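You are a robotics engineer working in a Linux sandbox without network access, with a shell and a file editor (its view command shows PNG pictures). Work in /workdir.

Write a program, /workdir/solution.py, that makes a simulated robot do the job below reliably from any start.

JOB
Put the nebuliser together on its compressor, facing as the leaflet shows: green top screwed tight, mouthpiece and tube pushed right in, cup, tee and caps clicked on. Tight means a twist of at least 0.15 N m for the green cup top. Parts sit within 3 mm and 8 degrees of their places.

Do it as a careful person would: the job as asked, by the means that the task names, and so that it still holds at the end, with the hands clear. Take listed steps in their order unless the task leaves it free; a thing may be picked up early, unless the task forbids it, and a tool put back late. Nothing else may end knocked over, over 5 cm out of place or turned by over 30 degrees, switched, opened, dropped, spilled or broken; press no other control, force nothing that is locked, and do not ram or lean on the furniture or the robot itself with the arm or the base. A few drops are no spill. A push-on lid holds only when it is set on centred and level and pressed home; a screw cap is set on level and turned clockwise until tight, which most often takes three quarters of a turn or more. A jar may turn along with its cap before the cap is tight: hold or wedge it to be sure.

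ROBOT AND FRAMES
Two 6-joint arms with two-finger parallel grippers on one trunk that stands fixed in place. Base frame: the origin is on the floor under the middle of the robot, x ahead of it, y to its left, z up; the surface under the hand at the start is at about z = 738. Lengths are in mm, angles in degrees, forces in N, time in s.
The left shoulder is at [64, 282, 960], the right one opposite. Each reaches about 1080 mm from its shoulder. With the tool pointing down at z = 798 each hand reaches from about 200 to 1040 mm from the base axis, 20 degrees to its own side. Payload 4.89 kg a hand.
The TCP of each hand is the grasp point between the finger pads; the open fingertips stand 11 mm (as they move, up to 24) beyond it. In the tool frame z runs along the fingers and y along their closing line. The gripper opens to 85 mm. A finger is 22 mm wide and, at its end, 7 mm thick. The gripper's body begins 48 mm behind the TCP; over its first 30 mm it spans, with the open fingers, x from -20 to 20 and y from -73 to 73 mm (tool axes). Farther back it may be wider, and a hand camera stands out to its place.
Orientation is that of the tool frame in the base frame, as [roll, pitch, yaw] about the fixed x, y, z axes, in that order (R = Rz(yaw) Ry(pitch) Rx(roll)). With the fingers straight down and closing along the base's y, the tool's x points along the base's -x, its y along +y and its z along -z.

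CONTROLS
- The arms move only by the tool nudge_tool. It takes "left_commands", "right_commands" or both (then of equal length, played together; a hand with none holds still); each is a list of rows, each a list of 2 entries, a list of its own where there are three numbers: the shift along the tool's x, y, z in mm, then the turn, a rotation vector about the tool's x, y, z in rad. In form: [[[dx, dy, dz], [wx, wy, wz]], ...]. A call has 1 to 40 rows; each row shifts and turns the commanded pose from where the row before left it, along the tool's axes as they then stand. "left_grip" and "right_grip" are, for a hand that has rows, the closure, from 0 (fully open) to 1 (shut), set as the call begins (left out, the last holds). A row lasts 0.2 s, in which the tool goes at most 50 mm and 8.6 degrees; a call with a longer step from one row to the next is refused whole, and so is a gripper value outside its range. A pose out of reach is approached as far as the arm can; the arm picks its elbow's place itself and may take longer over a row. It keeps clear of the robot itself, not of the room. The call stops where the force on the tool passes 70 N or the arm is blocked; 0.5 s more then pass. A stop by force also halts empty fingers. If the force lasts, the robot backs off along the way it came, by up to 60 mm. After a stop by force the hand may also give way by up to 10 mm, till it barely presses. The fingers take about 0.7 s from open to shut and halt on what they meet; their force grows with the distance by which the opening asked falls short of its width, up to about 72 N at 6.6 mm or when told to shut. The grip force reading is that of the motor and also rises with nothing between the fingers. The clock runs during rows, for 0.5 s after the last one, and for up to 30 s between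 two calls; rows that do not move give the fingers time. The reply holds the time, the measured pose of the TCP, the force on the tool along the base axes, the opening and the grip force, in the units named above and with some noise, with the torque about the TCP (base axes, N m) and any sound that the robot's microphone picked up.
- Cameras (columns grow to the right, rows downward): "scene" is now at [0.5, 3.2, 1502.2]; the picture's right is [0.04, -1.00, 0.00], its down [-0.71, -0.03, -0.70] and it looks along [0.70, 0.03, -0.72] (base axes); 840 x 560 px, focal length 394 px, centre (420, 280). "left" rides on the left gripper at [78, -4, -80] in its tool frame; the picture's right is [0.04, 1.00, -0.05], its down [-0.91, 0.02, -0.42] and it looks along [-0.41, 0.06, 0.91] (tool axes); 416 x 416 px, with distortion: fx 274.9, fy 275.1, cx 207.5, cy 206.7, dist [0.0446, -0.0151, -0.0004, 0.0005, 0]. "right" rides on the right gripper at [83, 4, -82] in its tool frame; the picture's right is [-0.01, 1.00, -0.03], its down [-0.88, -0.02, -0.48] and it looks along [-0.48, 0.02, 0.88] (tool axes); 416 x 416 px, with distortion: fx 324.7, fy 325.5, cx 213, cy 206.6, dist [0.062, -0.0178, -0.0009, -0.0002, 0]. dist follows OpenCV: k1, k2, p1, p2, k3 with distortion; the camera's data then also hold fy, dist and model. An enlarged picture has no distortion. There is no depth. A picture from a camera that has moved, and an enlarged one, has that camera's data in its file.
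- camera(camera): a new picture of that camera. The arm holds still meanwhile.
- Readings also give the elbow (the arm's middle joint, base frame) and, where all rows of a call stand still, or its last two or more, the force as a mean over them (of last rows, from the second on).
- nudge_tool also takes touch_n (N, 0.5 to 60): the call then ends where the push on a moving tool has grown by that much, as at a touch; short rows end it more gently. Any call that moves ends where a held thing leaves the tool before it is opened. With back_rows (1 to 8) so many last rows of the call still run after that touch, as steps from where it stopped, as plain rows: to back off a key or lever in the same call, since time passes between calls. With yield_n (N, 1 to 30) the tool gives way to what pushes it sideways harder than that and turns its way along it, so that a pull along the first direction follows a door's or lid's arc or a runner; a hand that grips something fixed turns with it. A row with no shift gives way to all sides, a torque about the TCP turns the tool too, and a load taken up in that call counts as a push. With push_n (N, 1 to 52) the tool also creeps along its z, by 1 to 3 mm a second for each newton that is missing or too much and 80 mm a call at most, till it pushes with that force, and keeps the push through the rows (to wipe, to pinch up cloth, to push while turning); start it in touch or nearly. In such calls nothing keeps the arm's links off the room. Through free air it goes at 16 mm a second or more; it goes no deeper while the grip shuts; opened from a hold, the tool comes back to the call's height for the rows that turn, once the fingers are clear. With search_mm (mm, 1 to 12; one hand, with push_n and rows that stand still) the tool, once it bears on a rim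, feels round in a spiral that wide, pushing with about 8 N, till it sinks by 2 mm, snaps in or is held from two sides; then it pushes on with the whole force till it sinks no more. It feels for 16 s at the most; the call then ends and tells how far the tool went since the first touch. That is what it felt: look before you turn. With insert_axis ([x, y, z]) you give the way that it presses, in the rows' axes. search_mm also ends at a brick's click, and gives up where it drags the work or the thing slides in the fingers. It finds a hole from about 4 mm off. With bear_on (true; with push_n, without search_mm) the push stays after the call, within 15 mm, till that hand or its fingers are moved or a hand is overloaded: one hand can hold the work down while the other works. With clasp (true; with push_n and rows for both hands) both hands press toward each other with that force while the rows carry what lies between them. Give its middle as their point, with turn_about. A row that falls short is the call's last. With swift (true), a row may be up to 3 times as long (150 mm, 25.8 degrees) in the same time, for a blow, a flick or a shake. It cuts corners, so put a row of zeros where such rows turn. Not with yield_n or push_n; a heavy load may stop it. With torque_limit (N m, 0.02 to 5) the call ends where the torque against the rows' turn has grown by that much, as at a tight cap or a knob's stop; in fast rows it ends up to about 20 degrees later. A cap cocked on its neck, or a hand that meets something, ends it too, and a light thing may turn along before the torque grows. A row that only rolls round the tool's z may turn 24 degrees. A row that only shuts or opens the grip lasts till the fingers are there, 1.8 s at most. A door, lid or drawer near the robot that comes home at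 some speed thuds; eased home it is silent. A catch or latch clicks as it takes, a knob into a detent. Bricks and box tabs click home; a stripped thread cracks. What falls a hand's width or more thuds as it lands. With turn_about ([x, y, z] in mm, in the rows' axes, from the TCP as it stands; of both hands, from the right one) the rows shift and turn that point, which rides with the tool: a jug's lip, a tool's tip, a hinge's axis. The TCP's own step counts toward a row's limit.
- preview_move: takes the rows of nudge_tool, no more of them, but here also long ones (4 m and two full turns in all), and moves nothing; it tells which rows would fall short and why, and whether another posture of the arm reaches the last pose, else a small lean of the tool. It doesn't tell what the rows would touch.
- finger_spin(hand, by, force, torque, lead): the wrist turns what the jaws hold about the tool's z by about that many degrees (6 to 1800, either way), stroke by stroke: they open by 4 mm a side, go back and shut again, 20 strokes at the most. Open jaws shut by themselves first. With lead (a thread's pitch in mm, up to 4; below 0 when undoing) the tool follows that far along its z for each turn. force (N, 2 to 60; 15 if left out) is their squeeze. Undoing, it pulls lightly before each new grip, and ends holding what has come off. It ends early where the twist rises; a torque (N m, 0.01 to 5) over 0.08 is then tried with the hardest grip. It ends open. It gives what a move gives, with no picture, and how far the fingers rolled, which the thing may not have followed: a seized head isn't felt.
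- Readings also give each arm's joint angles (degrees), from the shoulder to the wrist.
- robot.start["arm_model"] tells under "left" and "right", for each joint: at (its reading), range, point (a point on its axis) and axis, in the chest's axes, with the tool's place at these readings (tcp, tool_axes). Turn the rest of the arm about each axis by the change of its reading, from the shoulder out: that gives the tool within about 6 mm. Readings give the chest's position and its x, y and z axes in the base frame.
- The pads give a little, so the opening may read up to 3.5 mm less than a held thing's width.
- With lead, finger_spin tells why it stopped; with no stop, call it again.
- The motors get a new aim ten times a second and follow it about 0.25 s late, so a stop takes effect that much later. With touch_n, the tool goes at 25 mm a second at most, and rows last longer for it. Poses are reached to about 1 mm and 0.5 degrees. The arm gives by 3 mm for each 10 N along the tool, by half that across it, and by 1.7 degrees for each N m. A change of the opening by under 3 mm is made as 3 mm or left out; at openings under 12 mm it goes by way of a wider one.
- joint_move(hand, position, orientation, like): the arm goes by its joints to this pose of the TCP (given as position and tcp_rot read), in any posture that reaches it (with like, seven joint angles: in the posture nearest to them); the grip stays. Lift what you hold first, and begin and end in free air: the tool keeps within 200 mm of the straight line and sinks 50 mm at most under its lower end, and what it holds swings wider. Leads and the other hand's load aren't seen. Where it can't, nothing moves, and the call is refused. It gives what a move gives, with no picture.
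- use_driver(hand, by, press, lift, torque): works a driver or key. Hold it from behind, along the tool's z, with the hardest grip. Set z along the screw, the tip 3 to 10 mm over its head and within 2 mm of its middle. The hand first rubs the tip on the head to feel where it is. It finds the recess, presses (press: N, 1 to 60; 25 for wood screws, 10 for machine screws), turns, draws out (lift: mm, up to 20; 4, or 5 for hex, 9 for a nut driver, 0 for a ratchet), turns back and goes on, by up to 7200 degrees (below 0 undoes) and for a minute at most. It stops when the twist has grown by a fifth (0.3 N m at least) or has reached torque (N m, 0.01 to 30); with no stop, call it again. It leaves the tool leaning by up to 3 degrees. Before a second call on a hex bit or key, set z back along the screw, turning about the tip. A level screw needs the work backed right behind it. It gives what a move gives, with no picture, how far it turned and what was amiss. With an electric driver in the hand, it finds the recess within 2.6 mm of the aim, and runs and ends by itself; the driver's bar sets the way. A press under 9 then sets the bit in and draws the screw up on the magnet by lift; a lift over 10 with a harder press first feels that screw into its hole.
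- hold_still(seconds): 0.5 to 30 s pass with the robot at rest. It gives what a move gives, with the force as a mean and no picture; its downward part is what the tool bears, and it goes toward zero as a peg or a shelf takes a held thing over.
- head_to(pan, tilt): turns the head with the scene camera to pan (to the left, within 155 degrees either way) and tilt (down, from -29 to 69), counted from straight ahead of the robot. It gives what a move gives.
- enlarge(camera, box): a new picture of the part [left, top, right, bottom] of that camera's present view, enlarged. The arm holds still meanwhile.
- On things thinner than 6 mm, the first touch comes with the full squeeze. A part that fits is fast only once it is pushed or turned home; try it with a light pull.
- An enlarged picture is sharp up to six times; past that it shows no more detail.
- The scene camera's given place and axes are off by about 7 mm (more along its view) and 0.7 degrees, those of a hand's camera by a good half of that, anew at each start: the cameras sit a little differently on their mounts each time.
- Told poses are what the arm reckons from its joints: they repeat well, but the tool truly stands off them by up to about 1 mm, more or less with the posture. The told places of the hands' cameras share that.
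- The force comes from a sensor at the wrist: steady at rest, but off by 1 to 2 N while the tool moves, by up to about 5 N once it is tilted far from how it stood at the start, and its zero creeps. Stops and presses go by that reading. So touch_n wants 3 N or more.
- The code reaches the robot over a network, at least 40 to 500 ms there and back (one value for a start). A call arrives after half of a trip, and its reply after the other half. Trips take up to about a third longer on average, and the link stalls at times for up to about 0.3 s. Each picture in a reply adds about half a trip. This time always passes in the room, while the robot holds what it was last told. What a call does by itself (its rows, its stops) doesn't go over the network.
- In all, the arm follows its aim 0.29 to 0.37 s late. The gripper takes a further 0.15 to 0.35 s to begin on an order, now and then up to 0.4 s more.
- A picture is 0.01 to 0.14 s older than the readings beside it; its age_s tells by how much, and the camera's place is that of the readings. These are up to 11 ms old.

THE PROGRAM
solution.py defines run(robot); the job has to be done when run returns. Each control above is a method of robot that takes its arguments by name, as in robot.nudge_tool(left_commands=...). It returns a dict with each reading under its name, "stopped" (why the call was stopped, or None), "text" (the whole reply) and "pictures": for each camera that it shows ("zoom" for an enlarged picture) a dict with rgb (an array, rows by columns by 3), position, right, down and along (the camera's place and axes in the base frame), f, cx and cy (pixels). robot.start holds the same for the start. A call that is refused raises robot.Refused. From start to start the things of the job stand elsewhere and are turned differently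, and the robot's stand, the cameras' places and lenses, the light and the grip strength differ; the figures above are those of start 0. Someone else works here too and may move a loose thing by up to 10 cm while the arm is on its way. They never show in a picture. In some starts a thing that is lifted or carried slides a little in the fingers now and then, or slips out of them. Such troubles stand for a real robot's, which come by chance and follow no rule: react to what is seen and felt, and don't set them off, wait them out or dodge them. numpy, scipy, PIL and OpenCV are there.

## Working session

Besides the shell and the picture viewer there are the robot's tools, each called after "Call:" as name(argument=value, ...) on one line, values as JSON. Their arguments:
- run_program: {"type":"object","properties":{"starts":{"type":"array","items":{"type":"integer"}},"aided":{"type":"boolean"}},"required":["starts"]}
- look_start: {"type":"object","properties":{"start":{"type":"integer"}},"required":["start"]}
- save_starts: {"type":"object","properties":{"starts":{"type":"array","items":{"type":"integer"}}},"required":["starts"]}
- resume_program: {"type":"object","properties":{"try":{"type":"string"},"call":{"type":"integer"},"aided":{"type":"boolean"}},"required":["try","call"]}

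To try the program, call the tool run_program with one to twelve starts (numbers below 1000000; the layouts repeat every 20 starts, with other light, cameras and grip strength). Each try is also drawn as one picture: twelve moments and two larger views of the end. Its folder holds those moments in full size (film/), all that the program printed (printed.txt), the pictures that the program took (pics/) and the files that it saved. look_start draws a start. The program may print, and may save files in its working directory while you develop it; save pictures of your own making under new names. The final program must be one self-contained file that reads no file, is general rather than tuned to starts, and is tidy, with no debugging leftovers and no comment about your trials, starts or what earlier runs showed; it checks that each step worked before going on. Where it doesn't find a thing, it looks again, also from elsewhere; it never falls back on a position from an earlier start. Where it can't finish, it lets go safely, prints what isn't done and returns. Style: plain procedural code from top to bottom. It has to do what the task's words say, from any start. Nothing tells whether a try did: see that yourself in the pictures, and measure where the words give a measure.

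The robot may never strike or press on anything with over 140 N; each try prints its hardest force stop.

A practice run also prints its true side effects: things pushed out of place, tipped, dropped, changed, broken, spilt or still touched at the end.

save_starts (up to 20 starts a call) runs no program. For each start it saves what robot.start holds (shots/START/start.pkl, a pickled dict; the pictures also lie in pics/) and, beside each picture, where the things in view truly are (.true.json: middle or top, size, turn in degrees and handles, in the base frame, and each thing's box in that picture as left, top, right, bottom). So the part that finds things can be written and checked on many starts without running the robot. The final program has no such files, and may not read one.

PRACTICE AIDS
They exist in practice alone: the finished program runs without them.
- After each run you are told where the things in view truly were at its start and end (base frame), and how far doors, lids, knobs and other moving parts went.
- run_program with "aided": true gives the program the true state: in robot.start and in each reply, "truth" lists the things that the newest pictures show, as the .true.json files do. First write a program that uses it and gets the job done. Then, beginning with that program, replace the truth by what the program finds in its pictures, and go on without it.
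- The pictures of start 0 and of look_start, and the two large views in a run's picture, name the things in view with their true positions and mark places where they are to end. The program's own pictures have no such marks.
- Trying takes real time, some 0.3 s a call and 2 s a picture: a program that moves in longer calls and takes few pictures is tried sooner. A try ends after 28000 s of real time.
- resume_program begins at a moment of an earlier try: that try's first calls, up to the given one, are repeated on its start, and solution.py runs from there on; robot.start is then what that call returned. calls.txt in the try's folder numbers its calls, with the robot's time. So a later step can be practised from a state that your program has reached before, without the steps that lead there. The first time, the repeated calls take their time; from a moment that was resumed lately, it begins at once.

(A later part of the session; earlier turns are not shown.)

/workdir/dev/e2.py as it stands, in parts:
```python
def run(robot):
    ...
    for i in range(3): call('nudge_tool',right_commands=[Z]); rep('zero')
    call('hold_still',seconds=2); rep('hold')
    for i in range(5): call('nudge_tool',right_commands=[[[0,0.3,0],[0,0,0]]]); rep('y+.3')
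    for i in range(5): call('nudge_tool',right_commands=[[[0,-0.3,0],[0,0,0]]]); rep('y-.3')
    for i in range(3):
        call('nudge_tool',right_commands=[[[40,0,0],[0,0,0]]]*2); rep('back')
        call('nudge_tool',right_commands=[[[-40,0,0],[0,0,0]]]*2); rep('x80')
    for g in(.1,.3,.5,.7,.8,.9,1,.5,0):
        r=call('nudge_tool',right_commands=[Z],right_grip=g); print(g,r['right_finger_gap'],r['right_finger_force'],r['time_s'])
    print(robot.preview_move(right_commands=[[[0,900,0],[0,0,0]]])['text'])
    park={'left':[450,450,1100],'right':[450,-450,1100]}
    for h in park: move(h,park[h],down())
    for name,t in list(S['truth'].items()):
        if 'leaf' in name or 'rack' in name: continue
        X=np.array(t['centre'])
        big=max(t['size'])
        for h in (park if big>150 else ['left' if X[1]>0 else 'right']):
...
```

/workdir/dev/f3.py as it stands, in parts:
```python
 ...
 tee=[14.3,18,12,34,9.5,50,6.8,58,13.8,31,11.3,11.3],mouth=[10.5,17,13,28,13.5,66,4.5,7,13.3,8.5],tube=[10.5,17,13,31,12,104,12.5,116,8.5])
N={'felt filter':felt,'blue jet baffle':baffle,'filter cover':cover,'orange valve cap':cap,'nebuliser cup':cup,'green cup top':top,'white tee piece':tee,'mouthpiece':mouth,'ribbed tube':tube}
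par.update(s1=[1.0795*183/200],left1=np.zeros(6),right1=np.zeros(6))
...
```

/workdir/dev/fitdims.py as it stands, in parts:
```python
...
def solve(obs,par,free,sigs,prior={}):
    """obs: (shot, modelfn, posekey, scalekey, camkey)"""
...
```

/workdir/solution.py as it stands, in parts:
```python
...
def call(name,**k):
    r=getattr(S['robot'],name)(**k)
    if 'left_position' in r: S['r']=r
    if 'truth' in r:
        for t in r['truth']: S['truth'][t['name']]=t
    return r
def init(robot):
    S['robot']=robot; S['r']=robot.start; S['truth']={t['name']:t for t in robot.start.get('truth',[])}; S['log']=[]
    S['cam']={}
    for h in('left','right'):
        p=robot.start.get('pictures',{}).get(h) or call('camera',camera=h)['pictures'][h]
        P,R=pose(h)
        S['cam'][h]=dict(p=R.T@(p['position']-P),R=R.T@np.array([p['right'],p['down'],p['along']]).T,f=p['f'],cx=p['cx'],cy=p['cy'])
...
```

View /tmp/a.png

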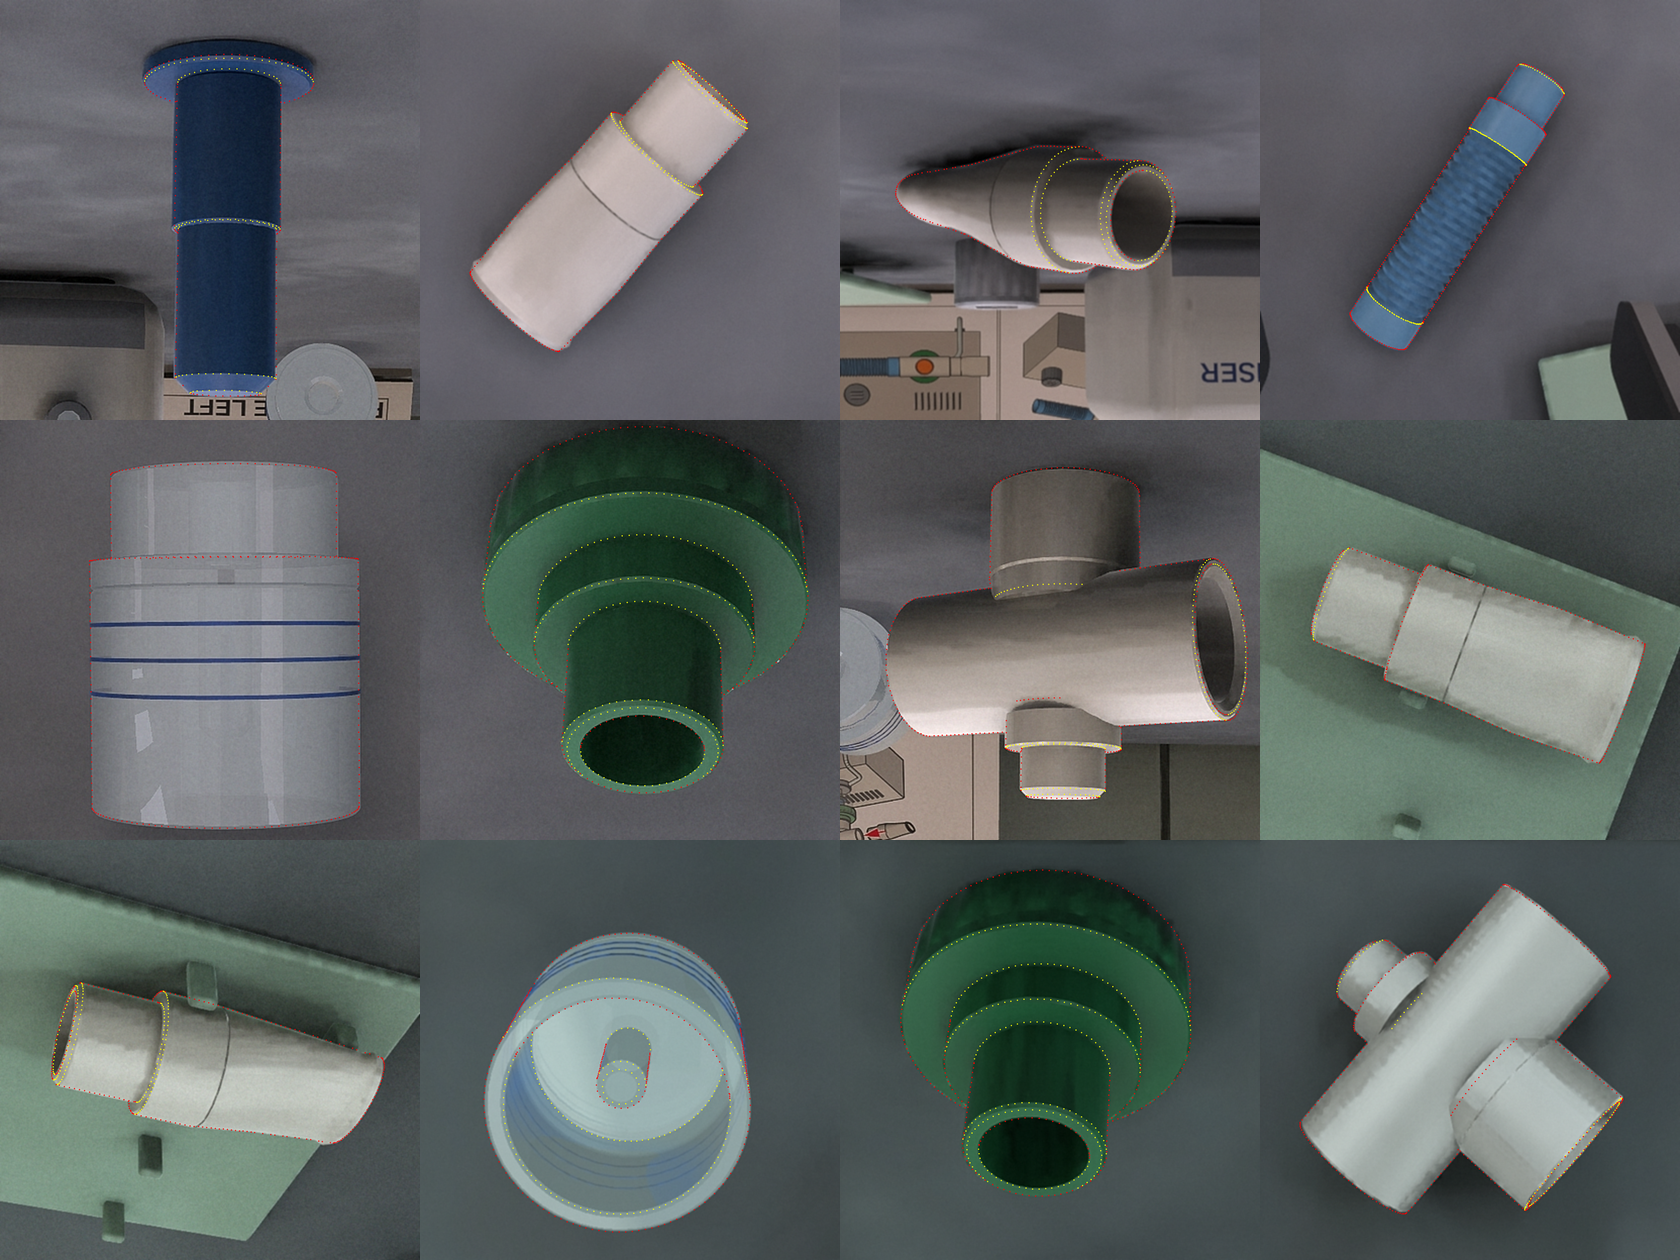

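```bash
cd /workdir; python3 - <<'E'
import json,numpy as np
D={}
for s in range(20):
    t={x['name']:x for x in json.load(open(f'shots/{s}/pics/000_scene.true.json'))['things']}
    k=sum(t['nebuliser compressor']['size'])/(200+159+98)*1.0795
    for n,x in t.items(): D.setdefault(n,[]).append(np.array(x['size'])/k)
    print(round(k,3),end=' ')
print()
for n in D: print(n,np.round(np.mean(D[n],0),2),np.round(np.std(D[n],0),2))
E
cat > dev/p0_head.py <<'E'
"""Put the nebuliser together on its compressor, in the leaflet's order.

Lengths are in mm and angles in degrees. A pose is a pair (position, rotation matrix).
"""
import cv2
import numpy as np
from scipy import ndimage
from scipy.spatial.transform import Rotation

HANDS = ('left', 'right')
SIDE = {'left': 1, 'right': -1}
OTHER = {'left': 'right', 'right': 'left'}
EX, EY, UP = np.eye(3)
FULL_GAP = 85.2

# Sections (height, radius) of the round parts at scale 1, from the end that goes on first.
SECTIONS = {
    'filter': [(0, 0), (0, 7.7), (1.1, 8.8), (19.3, 8.8), (20.4, 7.7), (20.4, 0)],
    'cover': [(0, 13.2), (0, 16.1), (23.2, 16.1), (24.2, 15.1), (24.2, 0), (21, 0), (21, 13.2)],
    'cup': [(0, 5.5), (0, 16.4), (12.4, 16.4), (12.4, 19.5), (48.6, 19.5), (48.6, 16.6), (16.2, 16.6),
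            (16.2, 3.9), (37.4, 3.9), (37.4, 0), (12, 0), (12, 5.5)],
    'baffle': [(0, 4.4), (0, 11.6), (2.2, 11.6), (2.2, 7.15), (22.6, 7.15), (22.6, 6.6), (42.7, 6.6),
               (44.6, 4.7), (44.6, 0), (22, 0), (22, 4.4)],
    'top': [(0, 20), (0, 23.3), (12.9, 23.3), (12.9, 15.4), (20.7, 15.4), (20.7, 10.7), (37.2, 10.7),
            (37.9, 10), (37.9, 8.2), (9.5, 8.2), (9.5, 20)],
    'tee': [(0, 13), (0, 14.4), (17.6, 14.4), (17.6, 13.6), (24, 13.4), (24, 0), (17, 0), (17, 11), (2, 11)],
    'cap': [(0, 8.3), (0, 11.2), (11.3, 11.2), (12.6, 9.9), (12.6, 0), (9, 0), (9, 8.3)],
    'mouthpiece': [(0, 8.6), (0, 9.9), (0.8, 10.7), (17.6, 10.7), (17.6, 13.2), (29.5, 13.2), (48, 14.2),
                   (66.3, 13.6), (66.3, 11.9), (29.5, 8.6)],
    'tube': [(0, 8.8), (0, 9.9), (0.8, 10.7), (17.4, 10.7), (17.4, 13.2), (31.1, 13.2), (31.1, 12.9),
             (105, 12.9), (105, 13.2), (116.8, 13.2), (116.8, 11.5)],
}
TEE_PEG = [(41, 0), (41, 10.7), (49.5, 10.7), (49.5, 7.8), (57.3, 7.8), (58.3, 6.8), (58.3, 0)]
TEE_PIPE = [(-31.1, 13), (-31.1, 14.15), (31.1, 14.15), (31.1, 13), (29, 11), (-29, 11)]
TEE_PIPE_HEIGHT = 31.6
BILL = ([29.5, 48, 66.3], [1, 0.62, 0.45])  # how the mouthpiece flattens along its length

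# The compressor's origin is on its top under the air spigot, with x toward the filter's end.
SPIGOT = [(0, 0), (0, 18.4), (7.8, 18.4), (7.8, 4.7), (18.8, 4.7), (19.8, 3.7), (19.8, 0)]
SOCKET = [(0, 9.2), (0, 12.5), (9.4, 12.5), (9.4, 10.4), (8.2, 9.2)]
SOCKET_AT = np.array([84.75, 39.0, 0])
VENTS = [(-42.5 + 7.8 * i, 1.4, 36.1, 61.4) for i in range(8)]  # x, half width, y from, y to
CASE_MIDDLE = np.array([26.0, 13.0, -35.0])
CASE_HALF = np.array([92.6, 63.4, 35.0])

job = {}  # all that is known about the robot and the things at the moment


class Setback(Exception):
    """A step didn't work as meant."""


# ---------------------------------------------------------------- geometry

def norm(v):
    return np.linalg.norm(v, axis=-1)


def unit(v):
    return v / (norm(v)[..., None] + 1e-12)


def rotation(vector):
    return Rotation.from_rotvec(vector).as_matrix()


def turn(axis, degrees):
    return rotation(np.asarray(axis) * np.radians(degrees))


def rotvec(R):
    return Rotation.from_matrix(R).as_rotvec()


def angle(a, b):
    return np.degrees(np.arctan2(norm(np.cross(a, b)), np.dot(a, b)))


def swing(a, b):
    """The shortest rotation that takes direction a to direction b."""
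    axis = np.cross(a, b)
    return turn(unit(axis if norm(axis) > 1e-6 else np.cross(a, [0.6, 0.8, 0])), angle(a, b))


def compose(a, b):
    return a[0] + a[1] @ b[0], a[1] @ b[1]


def inverse(a):
    return -a[1].T @ a[0], a[1].T


def shifted(pose, by):
    return pose[0] + by, pose[1]


def tool_axes(along, closing):
    z = unit(along)
    y = unit(closing - z * (closing @ z))
    return np.array([np.cross(y, z), y, z]).T


def pointing_down(yaw=0.0, lean=0.0):
    """Fingers down, then leant to point forward, then turned about the vertical."""
    return turn(UP, yaw) @ turn(EY, -lean) @ np.diag([-1.0, 1, -1])


def block(middle, axes, half, radius=0.0):
    """A box, with its edges along z rounded outward by radius."""
    return np.asarray(middle, float), axes, np.asarray(half, float), radius


def block_distance(solid, points):
    middle, axes, half, radius = solid
    q = np.abs((points - middle) @ axes) - half
    side = norm(np.maximum(q[..., :2], 0)) + np.minimum(q[..., :2].max(-1), 0) - radius
    return np.hypot(np.maximum(side, 0), np.maximum(q[..., 2], 0)) + np.minimum(np.maximum(side, q[..., 2]), 0)


E
cat > dev/p1_arm.py <<'E'
# ---------------------------------------------------------------- the arms and what is in their way

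def call(control, **arguments):
    reply = getattr(job['robot'], control)(**arguments)
    if 'left_position' in reply:
        job['readings'] = reply
    return reply


def reading(hand, name):
    return np.array(job['readings'][f'{hand}_{name}'], float)


def tool_pose(hand):
    return reading(hand, 'position'), Rotation.from_euler('xyz', reading(hand, 'tcp_rot'), degrees=True).as_matrix()


def arm_lengths(hand):
    model = job['robot'].start['arm_model'][hand]
    p, across = np.array(model['point']), np.array(model['axis'][1])
    return {'base': p[0] + job['robot'].start['chest position'], 'offset': (p[5] - p[0]) @ across,
            'upper': norm(np.cross(p[3] - p[1], across)), 'fore': norm(p[4] - p[3]), 'wrist': norm(p[6] - p[5]),
            'tool': norm(np.array(model['tcp']) - p[6]), 'range': np.array(model['range'])[[0, 1, 3, 4, 5, 6]]}


def posture(hand, pose):
    """Joint angles and the links as balls (x, y, z, radius) for a tool pose; None if out of reach."""
    arm, side, (P, R) = job['arm'][hand], SIDE[hand], pose
    z = R[:, 2]
    wrist = P - z * arm['tool']
    w = wrist - arm['base']
    if np.hypot(w[0], w[1]) < abs(arm['offset']) + 60:
        return None
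    heading = np.arctan2(w[1], w[0]) - np.arcsin(arm['offset'] / np.hypot(w[0], w[1]))
    ahead = np.array([np.cos(heading), np.sin(heading), 0])
    across = np.array([-ahead[1], ahead[0], 0])
    pitch = np.arctan2(-z @ ahead, -z[2])
    link = np.cos(pitch) * ahead - np.sin(pitch) * UP
    out, up = (w - arm['wrist'] * link) @ np.array([ahead, UP]).T
    cosine = (out ** 2 + up ** 2 - arm['upper'] ** 2 - arm['fore'] ** 2) / (2 * arm['upper'] * arm['fore'])
    if abs(cosine) > 0.975 or abs(z @ across) > 0.94:
        return None
    bend = np.arccos(cosine)
    lift = np.arctan2(out, up) - np.arctan2(arm['fore'] * np.sin(bend), arm['upper'] + arm['fore'] * cosine)
    angles = np.degrees([-side * heading, lift, bend, lift + bend - pitch, np.pi / 2 + np.arcsin(side * z @ across),
                         -side * np.arctan2(link @ R[:, 1], -link @ R[:, 0])])
    if np.any(angles < arm['range'][:, 0] + 6) or np.any(angles > arm['range'][:, 1] - 8):
        return None
    elbow = arm['base'] + arm['upper'] * (np.sin(lift) * ahead + np.cos(lift) * UP)
    fore_end = arm['base'] + out * ahead + up * UP
    balls = [(*(elbow + (fore_end - elbow) * t), 58) for t in np.linspace(0, 1, 7)]
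    balls += [(*(fore_end + across * arm['offset'] * t), 55) for t in (-0.2, 0.5, 1)]
    balls += [(*(wrist - link * (arm['wrist'] + 30)), 52), (*wrist, 55), (*(wrist - z * 30), 52)]
    return angles, np.array(balls)


def tip_reach(gap):
    """How far the fingertips stand beyond the TCP at this opening."""
    return np.interp(gap, [0, 25, 47, 65, 85], [24, 23.7, 21.7, 18, 11])


def hand_balls(pose, gap):
    """The gripper and its camera as balls."""
    half, tip = gap / 2, tip_reach(gap)
    finger = [(x, half + 3.5, tip - 3.6, 3.8) for x in (-7.5, 0, 7.5)]
    finger += [(x, half + 7, tip - back, 7.3) for x in (-4.5, 4.5) for back in (11, 19, 27, 35)]
    finger += [(0, half + 12, tip - 47, 14), (0, half + 23, tip - 50, 13), (0, half / 2 + 42, tip / 2 - 63, 17),
               (0, half / 2 + 12, -52, 19), (0, half / 4 + 50, -82, 17)]
    body = [(0, 0, -70, 22), (0, 24, -88, 22), (0, -24, -88, 22), (80, 2, -100, 22), (55, 2, -122, 15),
            (-42, 0, -100, 20)] + [(0, 0, z, 42) for z in (-130, -160, -190)]
    balls = np.vstack([finger, np.array(finger) * [1, -1, 1, 1], body])
    return np.c_[balls[:, :3] @ pose[1].T + pose[0], balls[:, 3]]


def size_of(name):
    """Length and greatest radius of a part."""
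    return np.max(SECTIONS[name] + (TEE_PEG if name == 'tee' else []), axis=0) * job['scale']


def middle_of(name, pose):
    return pose[0] + pose[1][:, 2] * size_of(name)[0] / 2


def blocks_of(name, pose):
    P, R = pose
    s = job['scale']
    if name == 'compressor':
        return [block(P + R @ CASE_MIDDLE * s, R, CASE_HALF * s - [8, 8, 0], 8),
                block(P + R @ [-41, -42, -14] * s, R, np.array([11, 30, 23]) * s),
                block(P + UP * 4 * s, R, [0, 0, 4 * s], 18.5 * s), block(P + UP * 10 * s, R, [0, 0, 10 * s], 5 * s),
                block(P + R @ SOCKET_AT * s, R, [0, 0, 9.5 * s], 12.5 * s)]
    length, radius = size_of(name)
    solids = [block(middle_of(name, pose), R, [0, 0, length / 2], radius)]
    if name == 'tee':
        solids.append(block(P + R[:, 2] * TEE_PIPE_HEIGHT * s, R[:, [1, 2, 0]], [0, 0, 31.1 * s], 14.2 * s))
    return solids


def obstacles(but=()):
    things = [b for name, pose in job['poses'].items() if name not in but for b in blocks_of(name, pose)]
    return things + [b for name, b in job['room'].items() if name not in but]


def load_balls(hand, pose):
    if not job['held'][hand]:
        return np.zeros((0, 4))
    name, in_hand = job['held'][hand]
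    return np.array([(*(middle + axes[:, 2] * t * max(half[2] - 0.6 * radius, 0)), radius * 1.1)
                     for middle, axes, half, radius in blocks_of(name, compose(pose, in_hand))
                     for t in np.linspace(-1, 1, 5)])


def arm_balls(hand, pose, gap):
    found = posture(hand, pose)
    return None if found is None else np.vstack([hand_balls(pose, gap), found[1]])


def ball_gap(a, b):
    return (norm(a[:, None, :3] - b[None, :, :3]) - a[:, None, 3] - b[None, :, 3]).min()


def room_left(balls, solids):
    return min((block_distance(solid, balls[:, :3]) - balls[:, 3]).min() for solid in solids)


def clearance(hand, pose, gap=None, but=(), loaded=False):
    """Least distance of the arm in this pose from the room, the things and the other arm."""
    balls = arm_balls(hand, pose, reading(hand, 'finger_gap') if gap is None else gap)
    if balls is None:
        return -999.0
    balls[:, 3] += np.clip(balls[:, 3] - 10, 0, 45) * 0.3
    if loaded:
        balls = np.vstack([balls, load_balls(hand, pose)])
    other = arm_balls(OTHER[hand], job['aim'][OTHER[hand]], reading(OTHER[hand], 'finger_gap'))
    return min(room_left(balls, obstacles(but)), 999.0 if other is None else ball_gap(balls, other) - 10)


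# ---------------------------------------------------------------- moving

def send(hand, poses, **options):
    """Take the tool through poses, a row each."""
    for first in range(0, len(poses), 40):
        rows = []
        for P, R in poses[first:first + 40]:
            P0, R0 = job['aim'][hand]
            rows.append([(R0.T @ (P - P0)).tolist(), rotvec(R0.T @ R).tolist()])
            job['aim'][hand] = P, R
        reply = call('nudge_tool', **{f'{hand}_commands': rows}, **options)
        off = compose(inverse(job['aim'][hand]), tool_pose(hand))
        free = norm(reading(hand, 'wrist_force')) < 8
        if reply['stopped'] or 'push_n' in options or free and (norm(off[0]) > 2 or norm(rotvec(off[1])) > 0.017):
            job['aim'][hand] = tool_pose(hand)
        if reply['stopped']:
            break
    return reply


def line(a, b, step=45.0, degrees=7.5):
    w = rotvec(b[1] @ a[1].T)
    n = int(max(norm(b[0] - a[0]) / step, np.degrees(norm(w)) / degrees)) + 1
    return [(a[0] + (b[0] - a[0]) * t, rotation(w * t) @ a[1]) for t in np.arange(1, n + 1) / n]


def glide(hand, pose, step=20.0, **options):
    return send(hand, line(job['aim'][hand], pose, step), **options)


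def shift(hand, by, step=20.0, **options):
    return glide(hand, shifted(job['aim'][hand], by), step, **options)


def stay(hand, rows=2, **options):
    return send(hand, [job['aim'][hand]] * rows, **options)


def set_gap(hand, gap):
    return stay(hand, 1, **{f'{hand}_grip': float(np.clip(1 - gap / FULL_GAP, 0, 1))})


def settle(hand, pose, within=0.45):
    """Go straight to a pose and trim what the joints' friction leaves over."""
    glide(hand, pose)
    for _ in range(4):
        P, R = tool_pose(hand)
        w = rotvec(pose[1] @ R.T)
        if norm(pose[0] - P) < within and norm(w) < 0.008:
            break
        glide(hand, (job['aim'][hand][0] + (pose[0] - P) * 0.7, rotation(w * 0.5) @ job['aim'][hand][1]))


def leg(hand, a, b):
    """A straight way between two poses, with the roll going the way round that the wrist allows."""
    ends = [posture(hand, pose) for pose in (a, b)]
    if None in ends:
        return None if ends[1] is None else line(a, b)
    tilt = rotvec(swing(a[1][:, 2], b[1][:, 2]))
    roll = np.degrees(rotvec((rotation(tilt) @ a[1]).T @ b[1])[2])
    by_joints = SIDE[hand] * ((ends[1][0][0] - ends[0][0][0]) - (ends[1][0][5] - ends[0][0][5]))
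    roll += 360 * np.round((by_joints - roll) / 360)
    step = 30 if job['held'][hand] else 45
    n = int(max(norm(b[0] - a[0]) / step, np.hypot(np.degrees(norm(tilt)), roll) / 8)) + 1
    return [(a[0] + (b[0] - a[0]) * t, rotation(tilt * t) @ a[1] @ turn(UP, roll * t)) for t in np.arange(1, n + 1) / n]


def route(hand, goal):
    """The lowest clear way to a pose: straight, or over a height, or round by the arm's resting place."""
    here = job['aim'][hand]
    ends = [(pose[0], min(clearance(hand, pose, loaded=True) - 3, 25)) for pose in (here, goal)]
    ways = [[goal]]
    for rise in (60, 130, 200, 270, 340):
        over = [shifted(pose, UP * max(job['table'] + rise - pose[0][2], 0)) for pose in (here, goal)]
        ways.append(over + [goal])
    ways += [[way[0], resting_pose(hand), way[1], goal] for way in ways[2:]]
    for way in ways:
        legs = [leg(hand, a, b) for a, b in zip([here] + way, way)]
        if None in legs:
            continue
        poses = [pose for part in legs for pose in part]
        if all(clearance(hand, pose, loaded=True) > min(min(c + 0.15 * norm(pose[0] - P) for P, c in ends), 25)
               for pose in poses):
            return poses
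    return None


def travel(hand, goal):
    for _ in range(2):
        poses = route(hand, goal)
        if poses is None:
            raise Setback(f'no clear way for the {hand} hand')
        reply = send(hand, poses)
        if reply['stopped']:
            raise Setback(f"the {hand} hand was stopped: {reply['stopped']}")
        if norm(tool_pose(hand)[0] - goal[0]) < 3:
            return
    raise Setback(f'the {hand} hand fell short')


def resting_pose(hand):
    return np.array([400.0, 300 * SIDE[hand] - 30, job['table'] + 330]), pointing_down()


def rest(hand):
    if norm(job['aim'][hand][0] - resting_pose(hand)[0]) > 20:
        travel(hand, resting_pose(hand))


E
cat > dev/p2_fit.py <<'E'
# ---------------------------------------------------------------- pictures, and fitting shapes to their edges

def lathe(section, axes=np.eye(3), at=(0, 0, 0), flat=([0], [1])):
    """A solid turned from a section, with a map of which (radius, height) lie inside it."""
    section = np.array(section, float)
    filled = cv2.fillPoly(np.zeros((150, 800), np.uint8), [np.round((section + [35, 0]) * 5).astype(np.int32)], 1)
    return {'section': np.vstack([section, section[:1]]), 'axes': axes, 'at': np.array(at, float), 'flat': flat,
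            'inside': cv2.erode(filled, np.ones((3, 3))) > 0}


def surface(body, t, a):
    """Points of a turned solid, t corners along its section and at the angle a round it."""
    z, r = (np.interp(t % (len(column) - 1), np.arange(len(column)), column) + 0 * a for column in body['section'].T)
    return np.stack([r * np.cos(a), r * np.sin(a) * np.interp(z, *body['flat']), z], -1) @ body['axes'].T + body['at']


def surface_frame(body, t, a):
    """Points, directions round and along the section, and normals."""
    X = surface(body, t, a)
    around, along = unit(surface(body, t, a + 1e-3) - X), unit(surface(body, t + 1e-3, a) - X)
    return X, around, along, unit(np.cross(around, along))


def make_shape(name):
    """A thing's solids, with its rims, its sides and its printed lines sampled."""
    lines = []
    if name == 'compressor':
        bodies = [lathe(SPIGOT), lathe(SOCKET, at=SOCKET_AT)]
        for x, half, y0, y1 in VENTS:
            lines += [[(x + dx, y, 0), EY] for dx in (-half, half) for y in np.linspace(y0 + 2, y1 - 2, 9)]
            lines += [[(x + dx, y, 0), EX] for dx in (-0.5, 0, 0.5) for y in (y0, y1)]
    else:
        bodies = [lathe(SECTIONS[name], flat=BILL) if name == 'mouthpiece' else lathe(SECTIONS[name])]
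    if name == 'tee':
        bodies += [lathe(TEE_PEG), lathe(TEE_PIPE, np.eye(3)[:, [1, 2, 0]], (0, 0, TEE_PIPE_HEIGHT))]
    rims, sides, rings = [], [], []
    for body in bodies:
        section = body['section']
        for i, (z, r) in enumerate(section[:-1]):
            a = np.linspace(0, 2 * np.pi, int(5 * r), endpoint=False)
            rims.append(np.stack([*surface_frame(body, i, a)[:2], surface_frame(body, i - 0.02, a)[3],
                                  surface_frame(body, i + 0.02, a)[3]], 1))
            n = int(abs(section[i + 1, 0] - z) / 1.25)
            if n > 1 and r > 0:
                X, _, along, normal = surface_frame(body, i + (np.arange(n)[:, None] + 0.5) / n,
                                                    np.linspace(0, 2 * np.pi, 49))
                sides.append(np.stack([X, along, normal], 2))
                rings.append(surface(body, np.array([[i], [i + 1]]), np.arange(16) * np.pi / 8).reshape(-1, 3))
    return {'bodies': bodies, 'rims': np.vstack(rims), 'sides': np.vstack(sides), 'rings': np.array(rings),
            'lines': np.array(lines, float).reshape(-1, 2, 3)}


def outline(shape, eye):
    """The edge points seen from eye, their directions and weights, in the shape's own frame."""
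    X, T, before, after = shape['rims'].transpose(1, 0, 2)
    front = [((eye - X) * normal).sum(1) > 0 for normal in (before, after)]
    weight = np.where(front[0] != front[1], 1, 0.35 * (front[0] & ((before * after).sum(1) < 0.85)))
    sides = shape['sides']
    facing = ((eye - sides[:, :, 0]) * sides[:, :, 2]).sum(2)
    i, j = np.nonzero(facing[:, 1:] * facing[:, :-1] < 0)
    share = (facing[i, j] / (facing[i, j] - facing[i, j + 1]))[:, None, None]
    more = np.vstack([(sides[i, j] * (1 - share) + sides[i, j + 1] * share)[:, :2], shape['lines']])
    X, T = np.vstack([X[weight > 0], more[:, 0]]), np.vstack([T[weight > 0], more[:, 1]])
    weight = np.r_[weight[weight > 0], np.ones(len(more))]
    rays = X[:, None] + unit(eye - X)[:, None] * (0.6 + np.linspace(0, 1, 36) ** 1.5 * 60)[:, None]
    seen = np.ones(len(X), bool)
    for body in shape['bodies']:
        q = (rays - body['at']) @ body['axes']
        r = np.hypot(q[..., 0], q[..., 1] / np.interp(q[..., 2], *body['flat']))
        seen &= ~body['inside'][np.minimum(r * 5 + 0.5, 149).astype(int),
                                np.clip(q[..., 2] * 5 + 175.5, 0, 799).astype(int)].any(1)
    return X[seen], T[seen], weight[seen]


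def camera_pose(shot):
    """Where the camera stood, with its mounting error taken out."""
    error = job['camera error'][shot['camera']]
    return compose(shot['told'], (error[:3], rotation(error[3:])))


def project(shot, points):
    C, A = camera_pose(shot)
    q = (points - C) @ A
    return q[..., :2] / np.maximum(q[..., 2:], 1) * shot['f'] + [shot['cx'] - 0.5, shot['cy'] - 0.5]


def on_level(shot, pixels, height):
    """Where the rays of these pixels meet a level plane."""
    C, A = camera_pose(shot)
    q = (np.asarray(pixels, float) - [shot['cx'] - 0.5, shot['cy'] - 0.5]) / shot['f']
    rays = q @ A[:, :2].T + A[:, 2]
    return C + rays * ((height - C[2]) / rays[..., 2:])


def hidden(shot, points):
    """Which points the robot's own hands cover in a picture."""
    C = camera_pose(shot)[0]
    to_balls, rays = shot['balls'][:, :3] - C, unit(points - C)
    depth = rays @ to_balls.T
    return ((depth > 0) & (depth < norm(points - C)[..., None] + shot['balls'][:, 3])
            & (norm(to_balls) ** 2 - depth ** 2 < (shot['balls'][:, 3] + 0.3) ** 2) & (norm(to_balls) > 60)).any(-1)


def as_shot(camera, picture):
    told = np.array(picture['position']), np.array([picture[k] for k in ('right', 'down', 'along')]).T
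    return {'camera': camera, 'told': told, 'f': picture['f'], 'cx': picture['cx'], 'cy': picture['cy'],
            'rgb': picture['rgb'], 'log': cv2.GaussianBlur(np.log(picture['rgb'].astype(np.float32) + 20), (0, 0), 1.0),
            'balls': np.vstack([hand_balls(tool_pose(hand), reading(hand, 'finger_gap')) for hand in HANDS])}


def close_up(hand, point, width):
    """An enlarged picture from a hand's camera, about width mm wide at point."""
    lens = dict(job['lens'][hand], told=compose(tool_pose(hand), job['mount'][hand]))
    side = lens['rgb'].shape[0]
    half = min(lens['f'] * width / 2 / norm(point - lens['told'][0]), side / 2 - 1)
    u, v = np.clip(project(lens, point), half, side - half)
    box = [float(edge) for edge in (u - half, v - half, u + half, v + half)]
    return as_shot(hand, call('enlarge', camera=hand, box=box)['pictures']['zoom'])


def sample(image, pixels):
    pixels = pixels.astype(np.float32)
    return cv2.remap(image, pixels[..., 0], pixels[..., 1], cv2.INTER_LINEAR, borderMode=cv2.BORDER_REPLICATE)


def nearest_edges(shot, pixels, normals, spread):
    """For each pixel, the way along its normal to the edges near it, and how sure that is."""
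    step = max(0.5, spread / 6)
    along = np.arange(-18, 19) * step
    grid = pixels[:, None] + normals[:, None] * along[:, None]
    reach = normals[:, None] * max(0.6 * step, 0.9)
    rise = norm(sample(shot['log'], grid + reach) - sample(shot['log'], grid - reach))
    a, b, c = rise[:, :-2], rise[:, 1:-1], rise[:, 2:]
    offset = along[1:-1] + step * np.clip(0.5 * (a - c) / (a - 2 * b + c - 1e-9), -0.5, 0.5)
    weight = ((b > a) & (b >= c) & (b > 0.04)) * b ** 2 / (b ** 2 + 0.12 ** 2) * np.exp(-0.5 * (offset / spread) ** 2)
    total = weight.sum(1)
    return (weight * offset).sum(1) / (total + 1e-9), total / (total + 0.15)


def edge_terms(name, pose, shot, spread):
    """Edge points of a thing, which way and how far (mm) the picture wants each moved, sureness and weight."""
    P, R = pose
    C, A = camera_pose(shot)
    X, T, weight = outline(job['shapes'][name], (C - P) @ R / job['scale'])
    X, T = X @ R.T * job['scale'] + P, T @ R.T
    pixels = project(shot, X)
    weight = weight * ((pixels > 3) & (pixels < np.array(shot['rgb'].shape[1::-1]) - 4)).all(1) * ~hidden(shot, X)
    across = np.cross(X - C, T)
    across /= norm(across @ A[:, :2])[:, None] + 1e-9
    per_mm = shot['f'] / np.maximum((X - C) @ A[:, 2], 1)
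    offset, sure = nearest_edges(shot, pixels, across @ A[:, :2], max(spread * np.median(per_mm), 0.8))
    return X, across, offset / per_mm, sure, weight


def fit(name, pose, shots, spreads=(3, 2, 1.5, 1, 0.7, 0.5, 0.35), firm=np.full(6, 0.01), axes=np.eye(3)):
    """Move a pose till the thing's edges lie on the pictures'; also gives the share of them that was found.

    firm tells how hard the given pose is kept, along and about the columns of axes.
    """
    P, R = pose
    hub = UP * size_of(name)[0] / 2 if name in SECTIONS else np.zeros(3)
    frame = np.kron(np.eye(2), axes)
    keep = frame @ np.diag(np.asarray(firm) * [1, 1, 1, 400, 400, 400]) @ frame.T
    for spread in spreads:
        X, across, offset, sure, weight = map(np.concatenate, zip(*[edge_terms(name, (P, R), shot, spread)
                                                                    for shot in shots]))
        centre = P + R @ hub
        J = np.c_[across, np.cross(X - centre, across)]
        back = np.r_[pose[0] + pose[1] @ hub - centre, rotvec(pose[1] @ R.T)]
        damping = np.diag([0.5, 0.5, 0.5, 100, 100, 100])
        move = np.linalg.solve(J.T @ (J * (sure * weight)[:, None]) + keep + damping,
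                               J.T @ (sure * weight * offset) * 1.2 + keep @ back)
        R = rotation(move[3:]) @ R
        P = centre + move[:3] - R @ hub
    return (P, R), (sure * weight).sum() / (weight.sum() + 5)


def viewpoint(hand, point, yaw, lean, distance):
    """The tool pose from which the hand's camera has point in its middle."""
    R = pointing_down(yaw, lean)
    place, axes = job['mount'][hand]
    return point - R @ (axes[:, 2] * distance + place), R


def heading_to(hand, point):
    d = point - job['arm'][hand]['base']
    return np.degrees(np.arctan2(d[1], d[0]))


def look_from(hand, point, width, yaw, lean, distance):
    """A close-up of point from the nearest clear place to the one asked for; yaw counts from the arm's heading."""
    for more, less, other in ((0, 1, 0), (40, 1, 0), (0, 0.6, 10), (80, 0.6, 10), (0, 0.3, 20), (60, -0.6, 20),
                              (140, 0.3, 10), (0, 0, 35), (100, 0, 35), (200, 0, 25)):
        pose = viewpoint(hand, point, heading_to(hand, point) + yaw * less, min(lean + other, 35), distance + more)
        if clearance(hand, pose, loaded=True) > 20 and route(hand, pose):
            travel(hand, pose)
            stay(hand, 1)
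            return close_up(hand, point, width)
    raise Setback(f'the {hand} camera gets no view')


def calibrate(shots, spreads):
    """Fit the compressor's place, the kit's scale and the hand cameras' mounting errors to pictures of its top."""
    keep = np.r_[np.zeros(5), [1, 1, 1, 1e5, 1e5, 1e5] * 2]
    for spread in spreads:
        P, R = job['poses']['compressor']
        errors = np.r_[np.zeros(5), job['camera error']['left'], job['camera error']['right']]
        H, g, found = np.diag(keep + 1e-3), -keep * errors, []
        for shot in shots:
            X, across, offset, sure, weight = edge_terms('compressor', (P, R), shot, spread)
            C, A = camera_pose(shot)
            J = np.zeros((len(X), 17))
            J[:, :5] = np.c_[across, np.cross(X - P, across)[:, 2], ((X - P) * across).sum(1)]
            first = 5 + 6 * HANDS.index(shot['camera'])
            J[:, first:first + 6] = -np.c_[across @ A, np.cross(X - C, across) @ A]
            H += J.T @ (J * (sure * weight)[:, None])
            g += J.T @ (sure * weight * offset)
            found.append((sure * weight).sum() / (weight.sum() + 5))
        move = np.linalg.solve(H, g)
        job['poses']['compressor'] = P + move[:3], rotation(UP * move[3]) @ R
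        job['scale'] *= 1 + move[4]
        job['camera error']['left'] = job['camera error']['left'] + move[5:11]
        job['camera error']['right'] = job['camera error']['right'] + move[11:]
    return min(found)


E
cat > dev/dbg.py <<'E'
# ---- development only
import pickle, time as _time
np.set_printoptions(precision=2,suppress=True,linewidth=170)
TN={'felt filter':'filter','blue jet baffle':'baffle','filter cover':'cover','orange valve cap':'cap','nebuliser cup':'cup','green cup top':'top','white tee piece':'tee','mouthpiece':'mouthpiece','ribbed tube':'tube','nebuliser compressor':'compressor'}
STD=('left_','right_','time_s','chest','head pan','left joints','right joints')
def extra(r): return ' | '.join(l for l in r['text'].split('\n') if not l.startswith(STD))
def rep(tag,hand,r):
    print(tag,reading(hand,'position'),'F',reading(hand,'wrist_force'),'T',reading(hand,'wrist_torque'),'gap',reading(hand,'finger_gap'),reading(hand,'finger_force'),'::',extra(r))
def dump(fn):
    pickle.dump({k:v for k,v in job.items() if k not in('robot','shapes')},open(fn,'wb'))
E
cat > dev/e4.py <<'E'
def begin(robot):
    job.clear()
    job.update({'robot': robot, 'readings': robot.start, 'scale': 1.0, 'table': 740.0, 'poses': {}, 'room': {},
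                'held': dict.fromkeys(HANDS), 'camera error': {c: np.zeros(6) for c in HANDS + ('scene',)}})
    job['shapes'] = {name: make_shape(name) for name in [*SECTIONS, 'compressor']}
    job['arm'] = {hand: arm_lengths(hand) for hand in HANDS}
    job['aim'] = {hand: tool_pose(hand) for hand in HANDS}
    job['lens'] = {c: as_shot(c, p) for c, p in robot.start['pictures'].items()}
    job['mount'] = {hand: compose(inverse(tool_pose(hand)), job['lens'][hand]['told']) for hand in HANDS}
LEVEL=[.01,.01,.01,1e4,1e4,.01]
def from_truth():
    T={TN[t['name']]:t for t in job['robot'].start['truth'] if t['name'] in TN}
    job['scale']=s=T['compressor']['size'][0]/185.1; job['table']=T['compressor']['foot_top_z'][0]
    job['room']['table']=block([700,0,job['table']-50],np.eye(3),[900,900,50])
    job['room']['wall']=block([700,700,1000],np.eye(3),[900,100,900])
    for n,t in T.items():
        R=turn(UP,t['yaw']); c=np.array(t['centre'])
        if n=='compressor': job['poses'][n]=(np.r_[(c+R@[-26,-3,0]*s)[:2],job['table']+70*s],R); continue
        if n in('mouthpiece','tube'): R=R@turn(EY,90)@turn(UP,90)
        elif t['tilt']: R=R@turn(EX,t['tilt'])
        job['poses'][n]=(c-R[:,2]*size_of(n)[0]/2,R)
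def calib():
    shots=[]
    for h in HANDS: rest(h)
    for h in HANDS:
        X=compose(job['poses']['compressor'],(np.array([25,25,0.]),np.eye(3)))[0]
        for v in[(0,-20,380),(-80,-10,170),(0,30,190),(80,15,330)]: shots.append(look_from(h,X,190,*v))
        rest(h)
    print('cal',calibrate(shots,[4,4,3,3,3,2,2,1.5,1.5,1,1,.7,.5,.4,.4]),job['scale'],job['camera error'],job['poses']['compressor'][0])
GR={'filter':(8.8,10.5),'cover':(16.1,8),'cup':(19.5,22),'baffle':(6.6,33.5),'top':(23.3,2),'cap':(11.2,2.5)}
def pick(n,h):
    s=job['scale']; X=middle_of(n,job['poses'][n])
    set_gap(h,85)
    sh=[look_from(h,X,80,*v) for v in((-50,0,190),(40,0,190))]
    job['poses'][n],q=fit(n,job['poses'][n],sh,firm=LEVEL); print(n,'fit',job['poses'][n][0],q)
    r,tip=GR[n]; w=2*r*s
    P=job['poses'][n][0]+UP*(tip*s+tip_reach(w))
    g=max([(P,pointing_down(y)) for y in range(-90,91,15)],key=lambda g:min(clearance(h,g,w+14,but=(n,'table')),30)-abs(g[1][0,1]))
    set_gap(h,w+14); travel(h,shifted(g,UP*50)); settle(h,g)
    rep('grip',h,set_gap(h,w-(1.5 if n=='filter' else 5)))
    job['held'][h]=(n,compose(inverse(tool_pose(h)),job['poses'].pop(n)))
    shift(h,UP*50); stay(h,1)
    pose=compose(tool_pose(h),job['held'][h][1]); sh=close_up(h,middle_of(n,pose),75)
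    p2,q=fit(n,pose,[sh],spreads=(1.5,1,.7,.5,.35,.3)); ih=compose(inverse(tool_pose(h)),p2)
    print(' in hand',job['held'][h][1][0],ih[0],ih[1][:,2],q)
    job['held'][h][1][0][1]=0
def put(n,h,seat,rim,force):
    s=job['scale']; C=job['poses']['compressor']; X=C[0]+C[1]@seat*s
    R=pointing_down(0); ih=job['held'][h][1]; g=(X-R@ih[0],R); print('seat tcp',g[0])
    travel(h,shifted(g,UP*(rim+30))); settle(h,shifted(g,UP*(rim+3)))
    close_up(h,X+UP*rim,90); rep('above',h,stay(h,3))
    r=shift(h,-UP*(rim+8),2,touch_n=4); rep('touch',h,r)
    for f in force: rep(f'push{f}',h,stay(h,5,push_n=f))
    close_up(h,X+UP*rim,90)
def let_go(n,h):
    job['poses'][n]=compose(tool_pose(h),job['held'][h][1]); job['held'][h]=None
    rep('open',h,set_gap(h,reading(h,'finger_gap')+12)); shift(h,UP*50); set_gap(h,85)
    X=middle_of(n,job['poses'][n]); sh=[look_from(h,X,90,*v) for v in((-50,20,190),(40,20,190))]
    p,q=fit(n,job['poses'][n],sh); job['poses'][n]=p; rel=compose(inverse(job['poses']['compressor']),p)
    print(n,'SEATED',rel[0]/job['scale'],rel[1][:,2],q)
def run(robot):
    begin(robot); from_truth(); calib()
    for n,h,seat,rim,force in[('filter','right',SOCKET_AT,10,[4]),('cover','right',SOCKET_AT,22,[8,15,25,40]),('cup','left',UP*7.8,13,[8,15,25,40]),('baffle','left',UP*24,35,[5,10])]:
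        rest(OTHER[h]); pick(n,h); put(n,h,seat,rim,force); let_go(n,h)
    pick('top','left'); put('top','left',UP*47,11,[8])
    dump('job.pkl')
E
cat dev/p0_head.py dev/p1_arm.py dev/p2_fit.py dev/dbg.py dev/e4.py > solution.py
```

```text
0.947 0.99 1.079 1.058 0.98 0.976 0.961 1.058 0.966 0.957 1.063 0.964 1.054 0.983 1.037 0.95 0.971 1.004 1.044 1.004 
nebuliser compressor [185.23 147.42  90.69] [0.24 0.22 0.25]
felt filter [17.66 17.66 20.6 ] [0.27 0.27 0.29]
blue jet baffle [23.45 23.45 44.8 ] [0.32 0.32 0.32]
mouthpiece [66.3  28.19 26.24] [0.32 0.28 0.29]
ribbed tube [117.04  26.19  26.19] [0.29 0.28 0.28]
filter cover [32.18 32.18 24.39] [0.29 0.29 0.32]
nebuliser cup [38.92 38.92 48.84] [0.27 0.27 0.26]
green cup top [46.8  46.8  37.97] [0.32 0.32 0.27]
white tee piece [62.41 28.84 58.52] [0.26 0.3  0.3 ]
orange valve cap [22.5  22.5  12.52] [0.31 0.31 0.27]
drying rack [146.32 107.23  16.58] [0.29 0.32 0.28]
nebuliser leaflet [403.04 185.04 254.55] [29.78 14.   19.25]
```

Call:
run_program(starts=[2], aided=true)

```text
start 2: the program crashed; ended at 91 s after 66 calls; force stops 0; side effects: none; picture: runs/006_start2/film.png
truly, at the start (base frame, mm): nebuliser compressor middle [647.0, -8.0, 791.0], turned 143.0 degrees; felt filter middle [587.0, -193.0, 754.0], turned -42.0 degrees; blue jet baffle middle [506.0, 406.0, 767.0], turned -29.0 degrees; mouthpiece middle [708.0, -248.0, 762.0], turned -95.0 degrees; ribbed tube middle [860.0, -153.0, 757.0], turned 153.0 degrees; filter cover middle [879.0, 35.0, 756.0], turned -10.0 degrees; nebuliser cup middle [527.0, 139.0, 769.0], turned -82.0 degrees; green cup top middle [541.0, 256.0, 763.0], turned 28.0 degrees; white tee piece middle [661.0, 212.0, 758.0], turned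 -58.0 degrees; orange valve cap middle [859.0, 242.0, 749.0], turned -177.0 degrees; drying rack middle [736.0, -282.0, 751.0], turned -95.0 degrees
truly, at the end (base frame, mm): nebuliser compressor middle [647.0, -8.0, 791.0], turned 143.0 degrees; felt filter middle [530.0, -120.0, 754.0], turned -58.0 degrees; blue jet baffle middle [506.0, 406.0, 767.0], turned -29.0 degrees; ribbed tube middle [860.0, -153.0, 757.0], turned 153.0 degrees; filter cover middle [879.0, 35.0, 756.0], turned -10.0 degrees; nebuliser cup middle [527.0, 139.0, 769.0], turned -82.0 degrees; green cup top middle [541.0, 256.0, 763.0], turned 28.0 degrees; white tee piece middle [661.0, 212.0, 758.0], turned -58.0 degrees; orange valve cap middle [859.0, 242.0, 749.0], turned -177.0 degrees; nebuliser leaflet middle [1006.0, 26.0, 873.0], turned -87.0 degrees; drying rack middle [736.0, -282.0, 751.0], turned -95.0 degrees
cal 0.6834983010554453 1.0764929015544245 {'left': array([ 3.65,  1.15,  0.36,  0.01, -0.01, -0.  ]), 'right': array([-1.17, -1.5 , -1.78,  0.01,  0.  ,  0.  ]), 'scene': array([0., 0., 0., 0., 0., 0.])} [670.39 -20.18 818.66]
filter fit [ 586.45 -193.25  743.18] 0.7958298964306599
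grip [ 586.1 -193.9  777.9] F [ 0.  -0.2  0.2] T [0.03 0.   0.01] gap 17.2 0.2 :: 
 in hand [-0.29  0.59 34.72] [ 0.5   1.24 31.61] [ 0.11 -0.11 -0.99] 0.13596613908897817
seat tcp [571.94   1.05 853.39]
above [571.9   1.2 866.7] F [0.2 0.1 0.5] T [0.   0.03 0.02] gap 17.2 0.1 :: 
touch [572.    1.2 852.8] F [-0.4 -0.1  1.6] T [ 0.01 -0.05  0.02] gap 17.2 0.1 :: stopped in row 10 (right hand): the force on the tool changed by as much as was asked; the commanded pose now lies on the row's line, as far along as the tool got
push4 [571.9   1.2 852.8] F [-0.5 -0.2  3.4] T [-0.01 -0.02  0.  ] gap 17.2 0.2 :: 
open [571.9   1.2 851.7] F [ 0.2 -0.6  1.1] T [0.1  0.02 0.02] gap 29.0 0.4 :: 
filter SEATED [84.84 42.22 -5.94] [ 0.03 -0.31  0.95] 0.5500598344532629
Traceback (most recent call last):
  File "solution.py", line 665, in run
    rest(OTHER[h]); pick(n,h); put(n,h,seat,rim,force); let_go(n,h)
                    ~~~~^^^^^
  File "solution.py", line 635, in pick
    sh=[look_from(h,X,80,*v) for v in((-50,0,190),(40,0,190))]
        ~~~~~~~~~^^^^^^^^^^^
  File "solution.py", line 561, in look_from
    travel(hand, pose)
    ~~~~~~^^^^^^^^^^^^
  File "solution.py", line 354, in travel
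    raise Setback(f'the {hand} hand fell short')
<run_path>.Setback: the right hand fell short
```

```bash
cd /workdir; python3 - <<'E'
import re
s=open('dev/e4.py').read()
s=s.replace("""    rep('grip',h,set""","""    q=fit(n,job['poses'][n],[close_up(h,X,75)],spreads=(1,.5,.35),firm=LEVEL)[1]; print('last look',q)
    if q<.4:
        shift(h,UP*100); t=[t for t in call('camera',camera='scene')['truth']+call('camera',camera=h)['truth'] if TN.get(t['name'])==n][0]
        job['poses'][n]=(np.r_[t['centre'][:2],job['table']],np.eye(3)); return pick(n,h)
    rep('grip',h,set""")
open('dev/e4.py','w').write(s)
open('dev/dbg.py','a').write('''
_send=send
def send(hand,poses,**o):
    r=_send(hand,poses,**o)
    d=tool_pose(hand)[0]-poses[-1][0]
    if not o and norm(d)>1.6: print('OFF',hand,len(poses),d,np.degrees(rotvec(tool_pose(hand)[1]@poses[-1][1].T)),r[hand+'_joint angles'],extra(r))
    return r
''')
E
cat dev/p0_head.py dev/p1_arm.py dev/p2_fit.py dev/dbg.py dev/e4.py > solution.py
```

```text
(no output)
```

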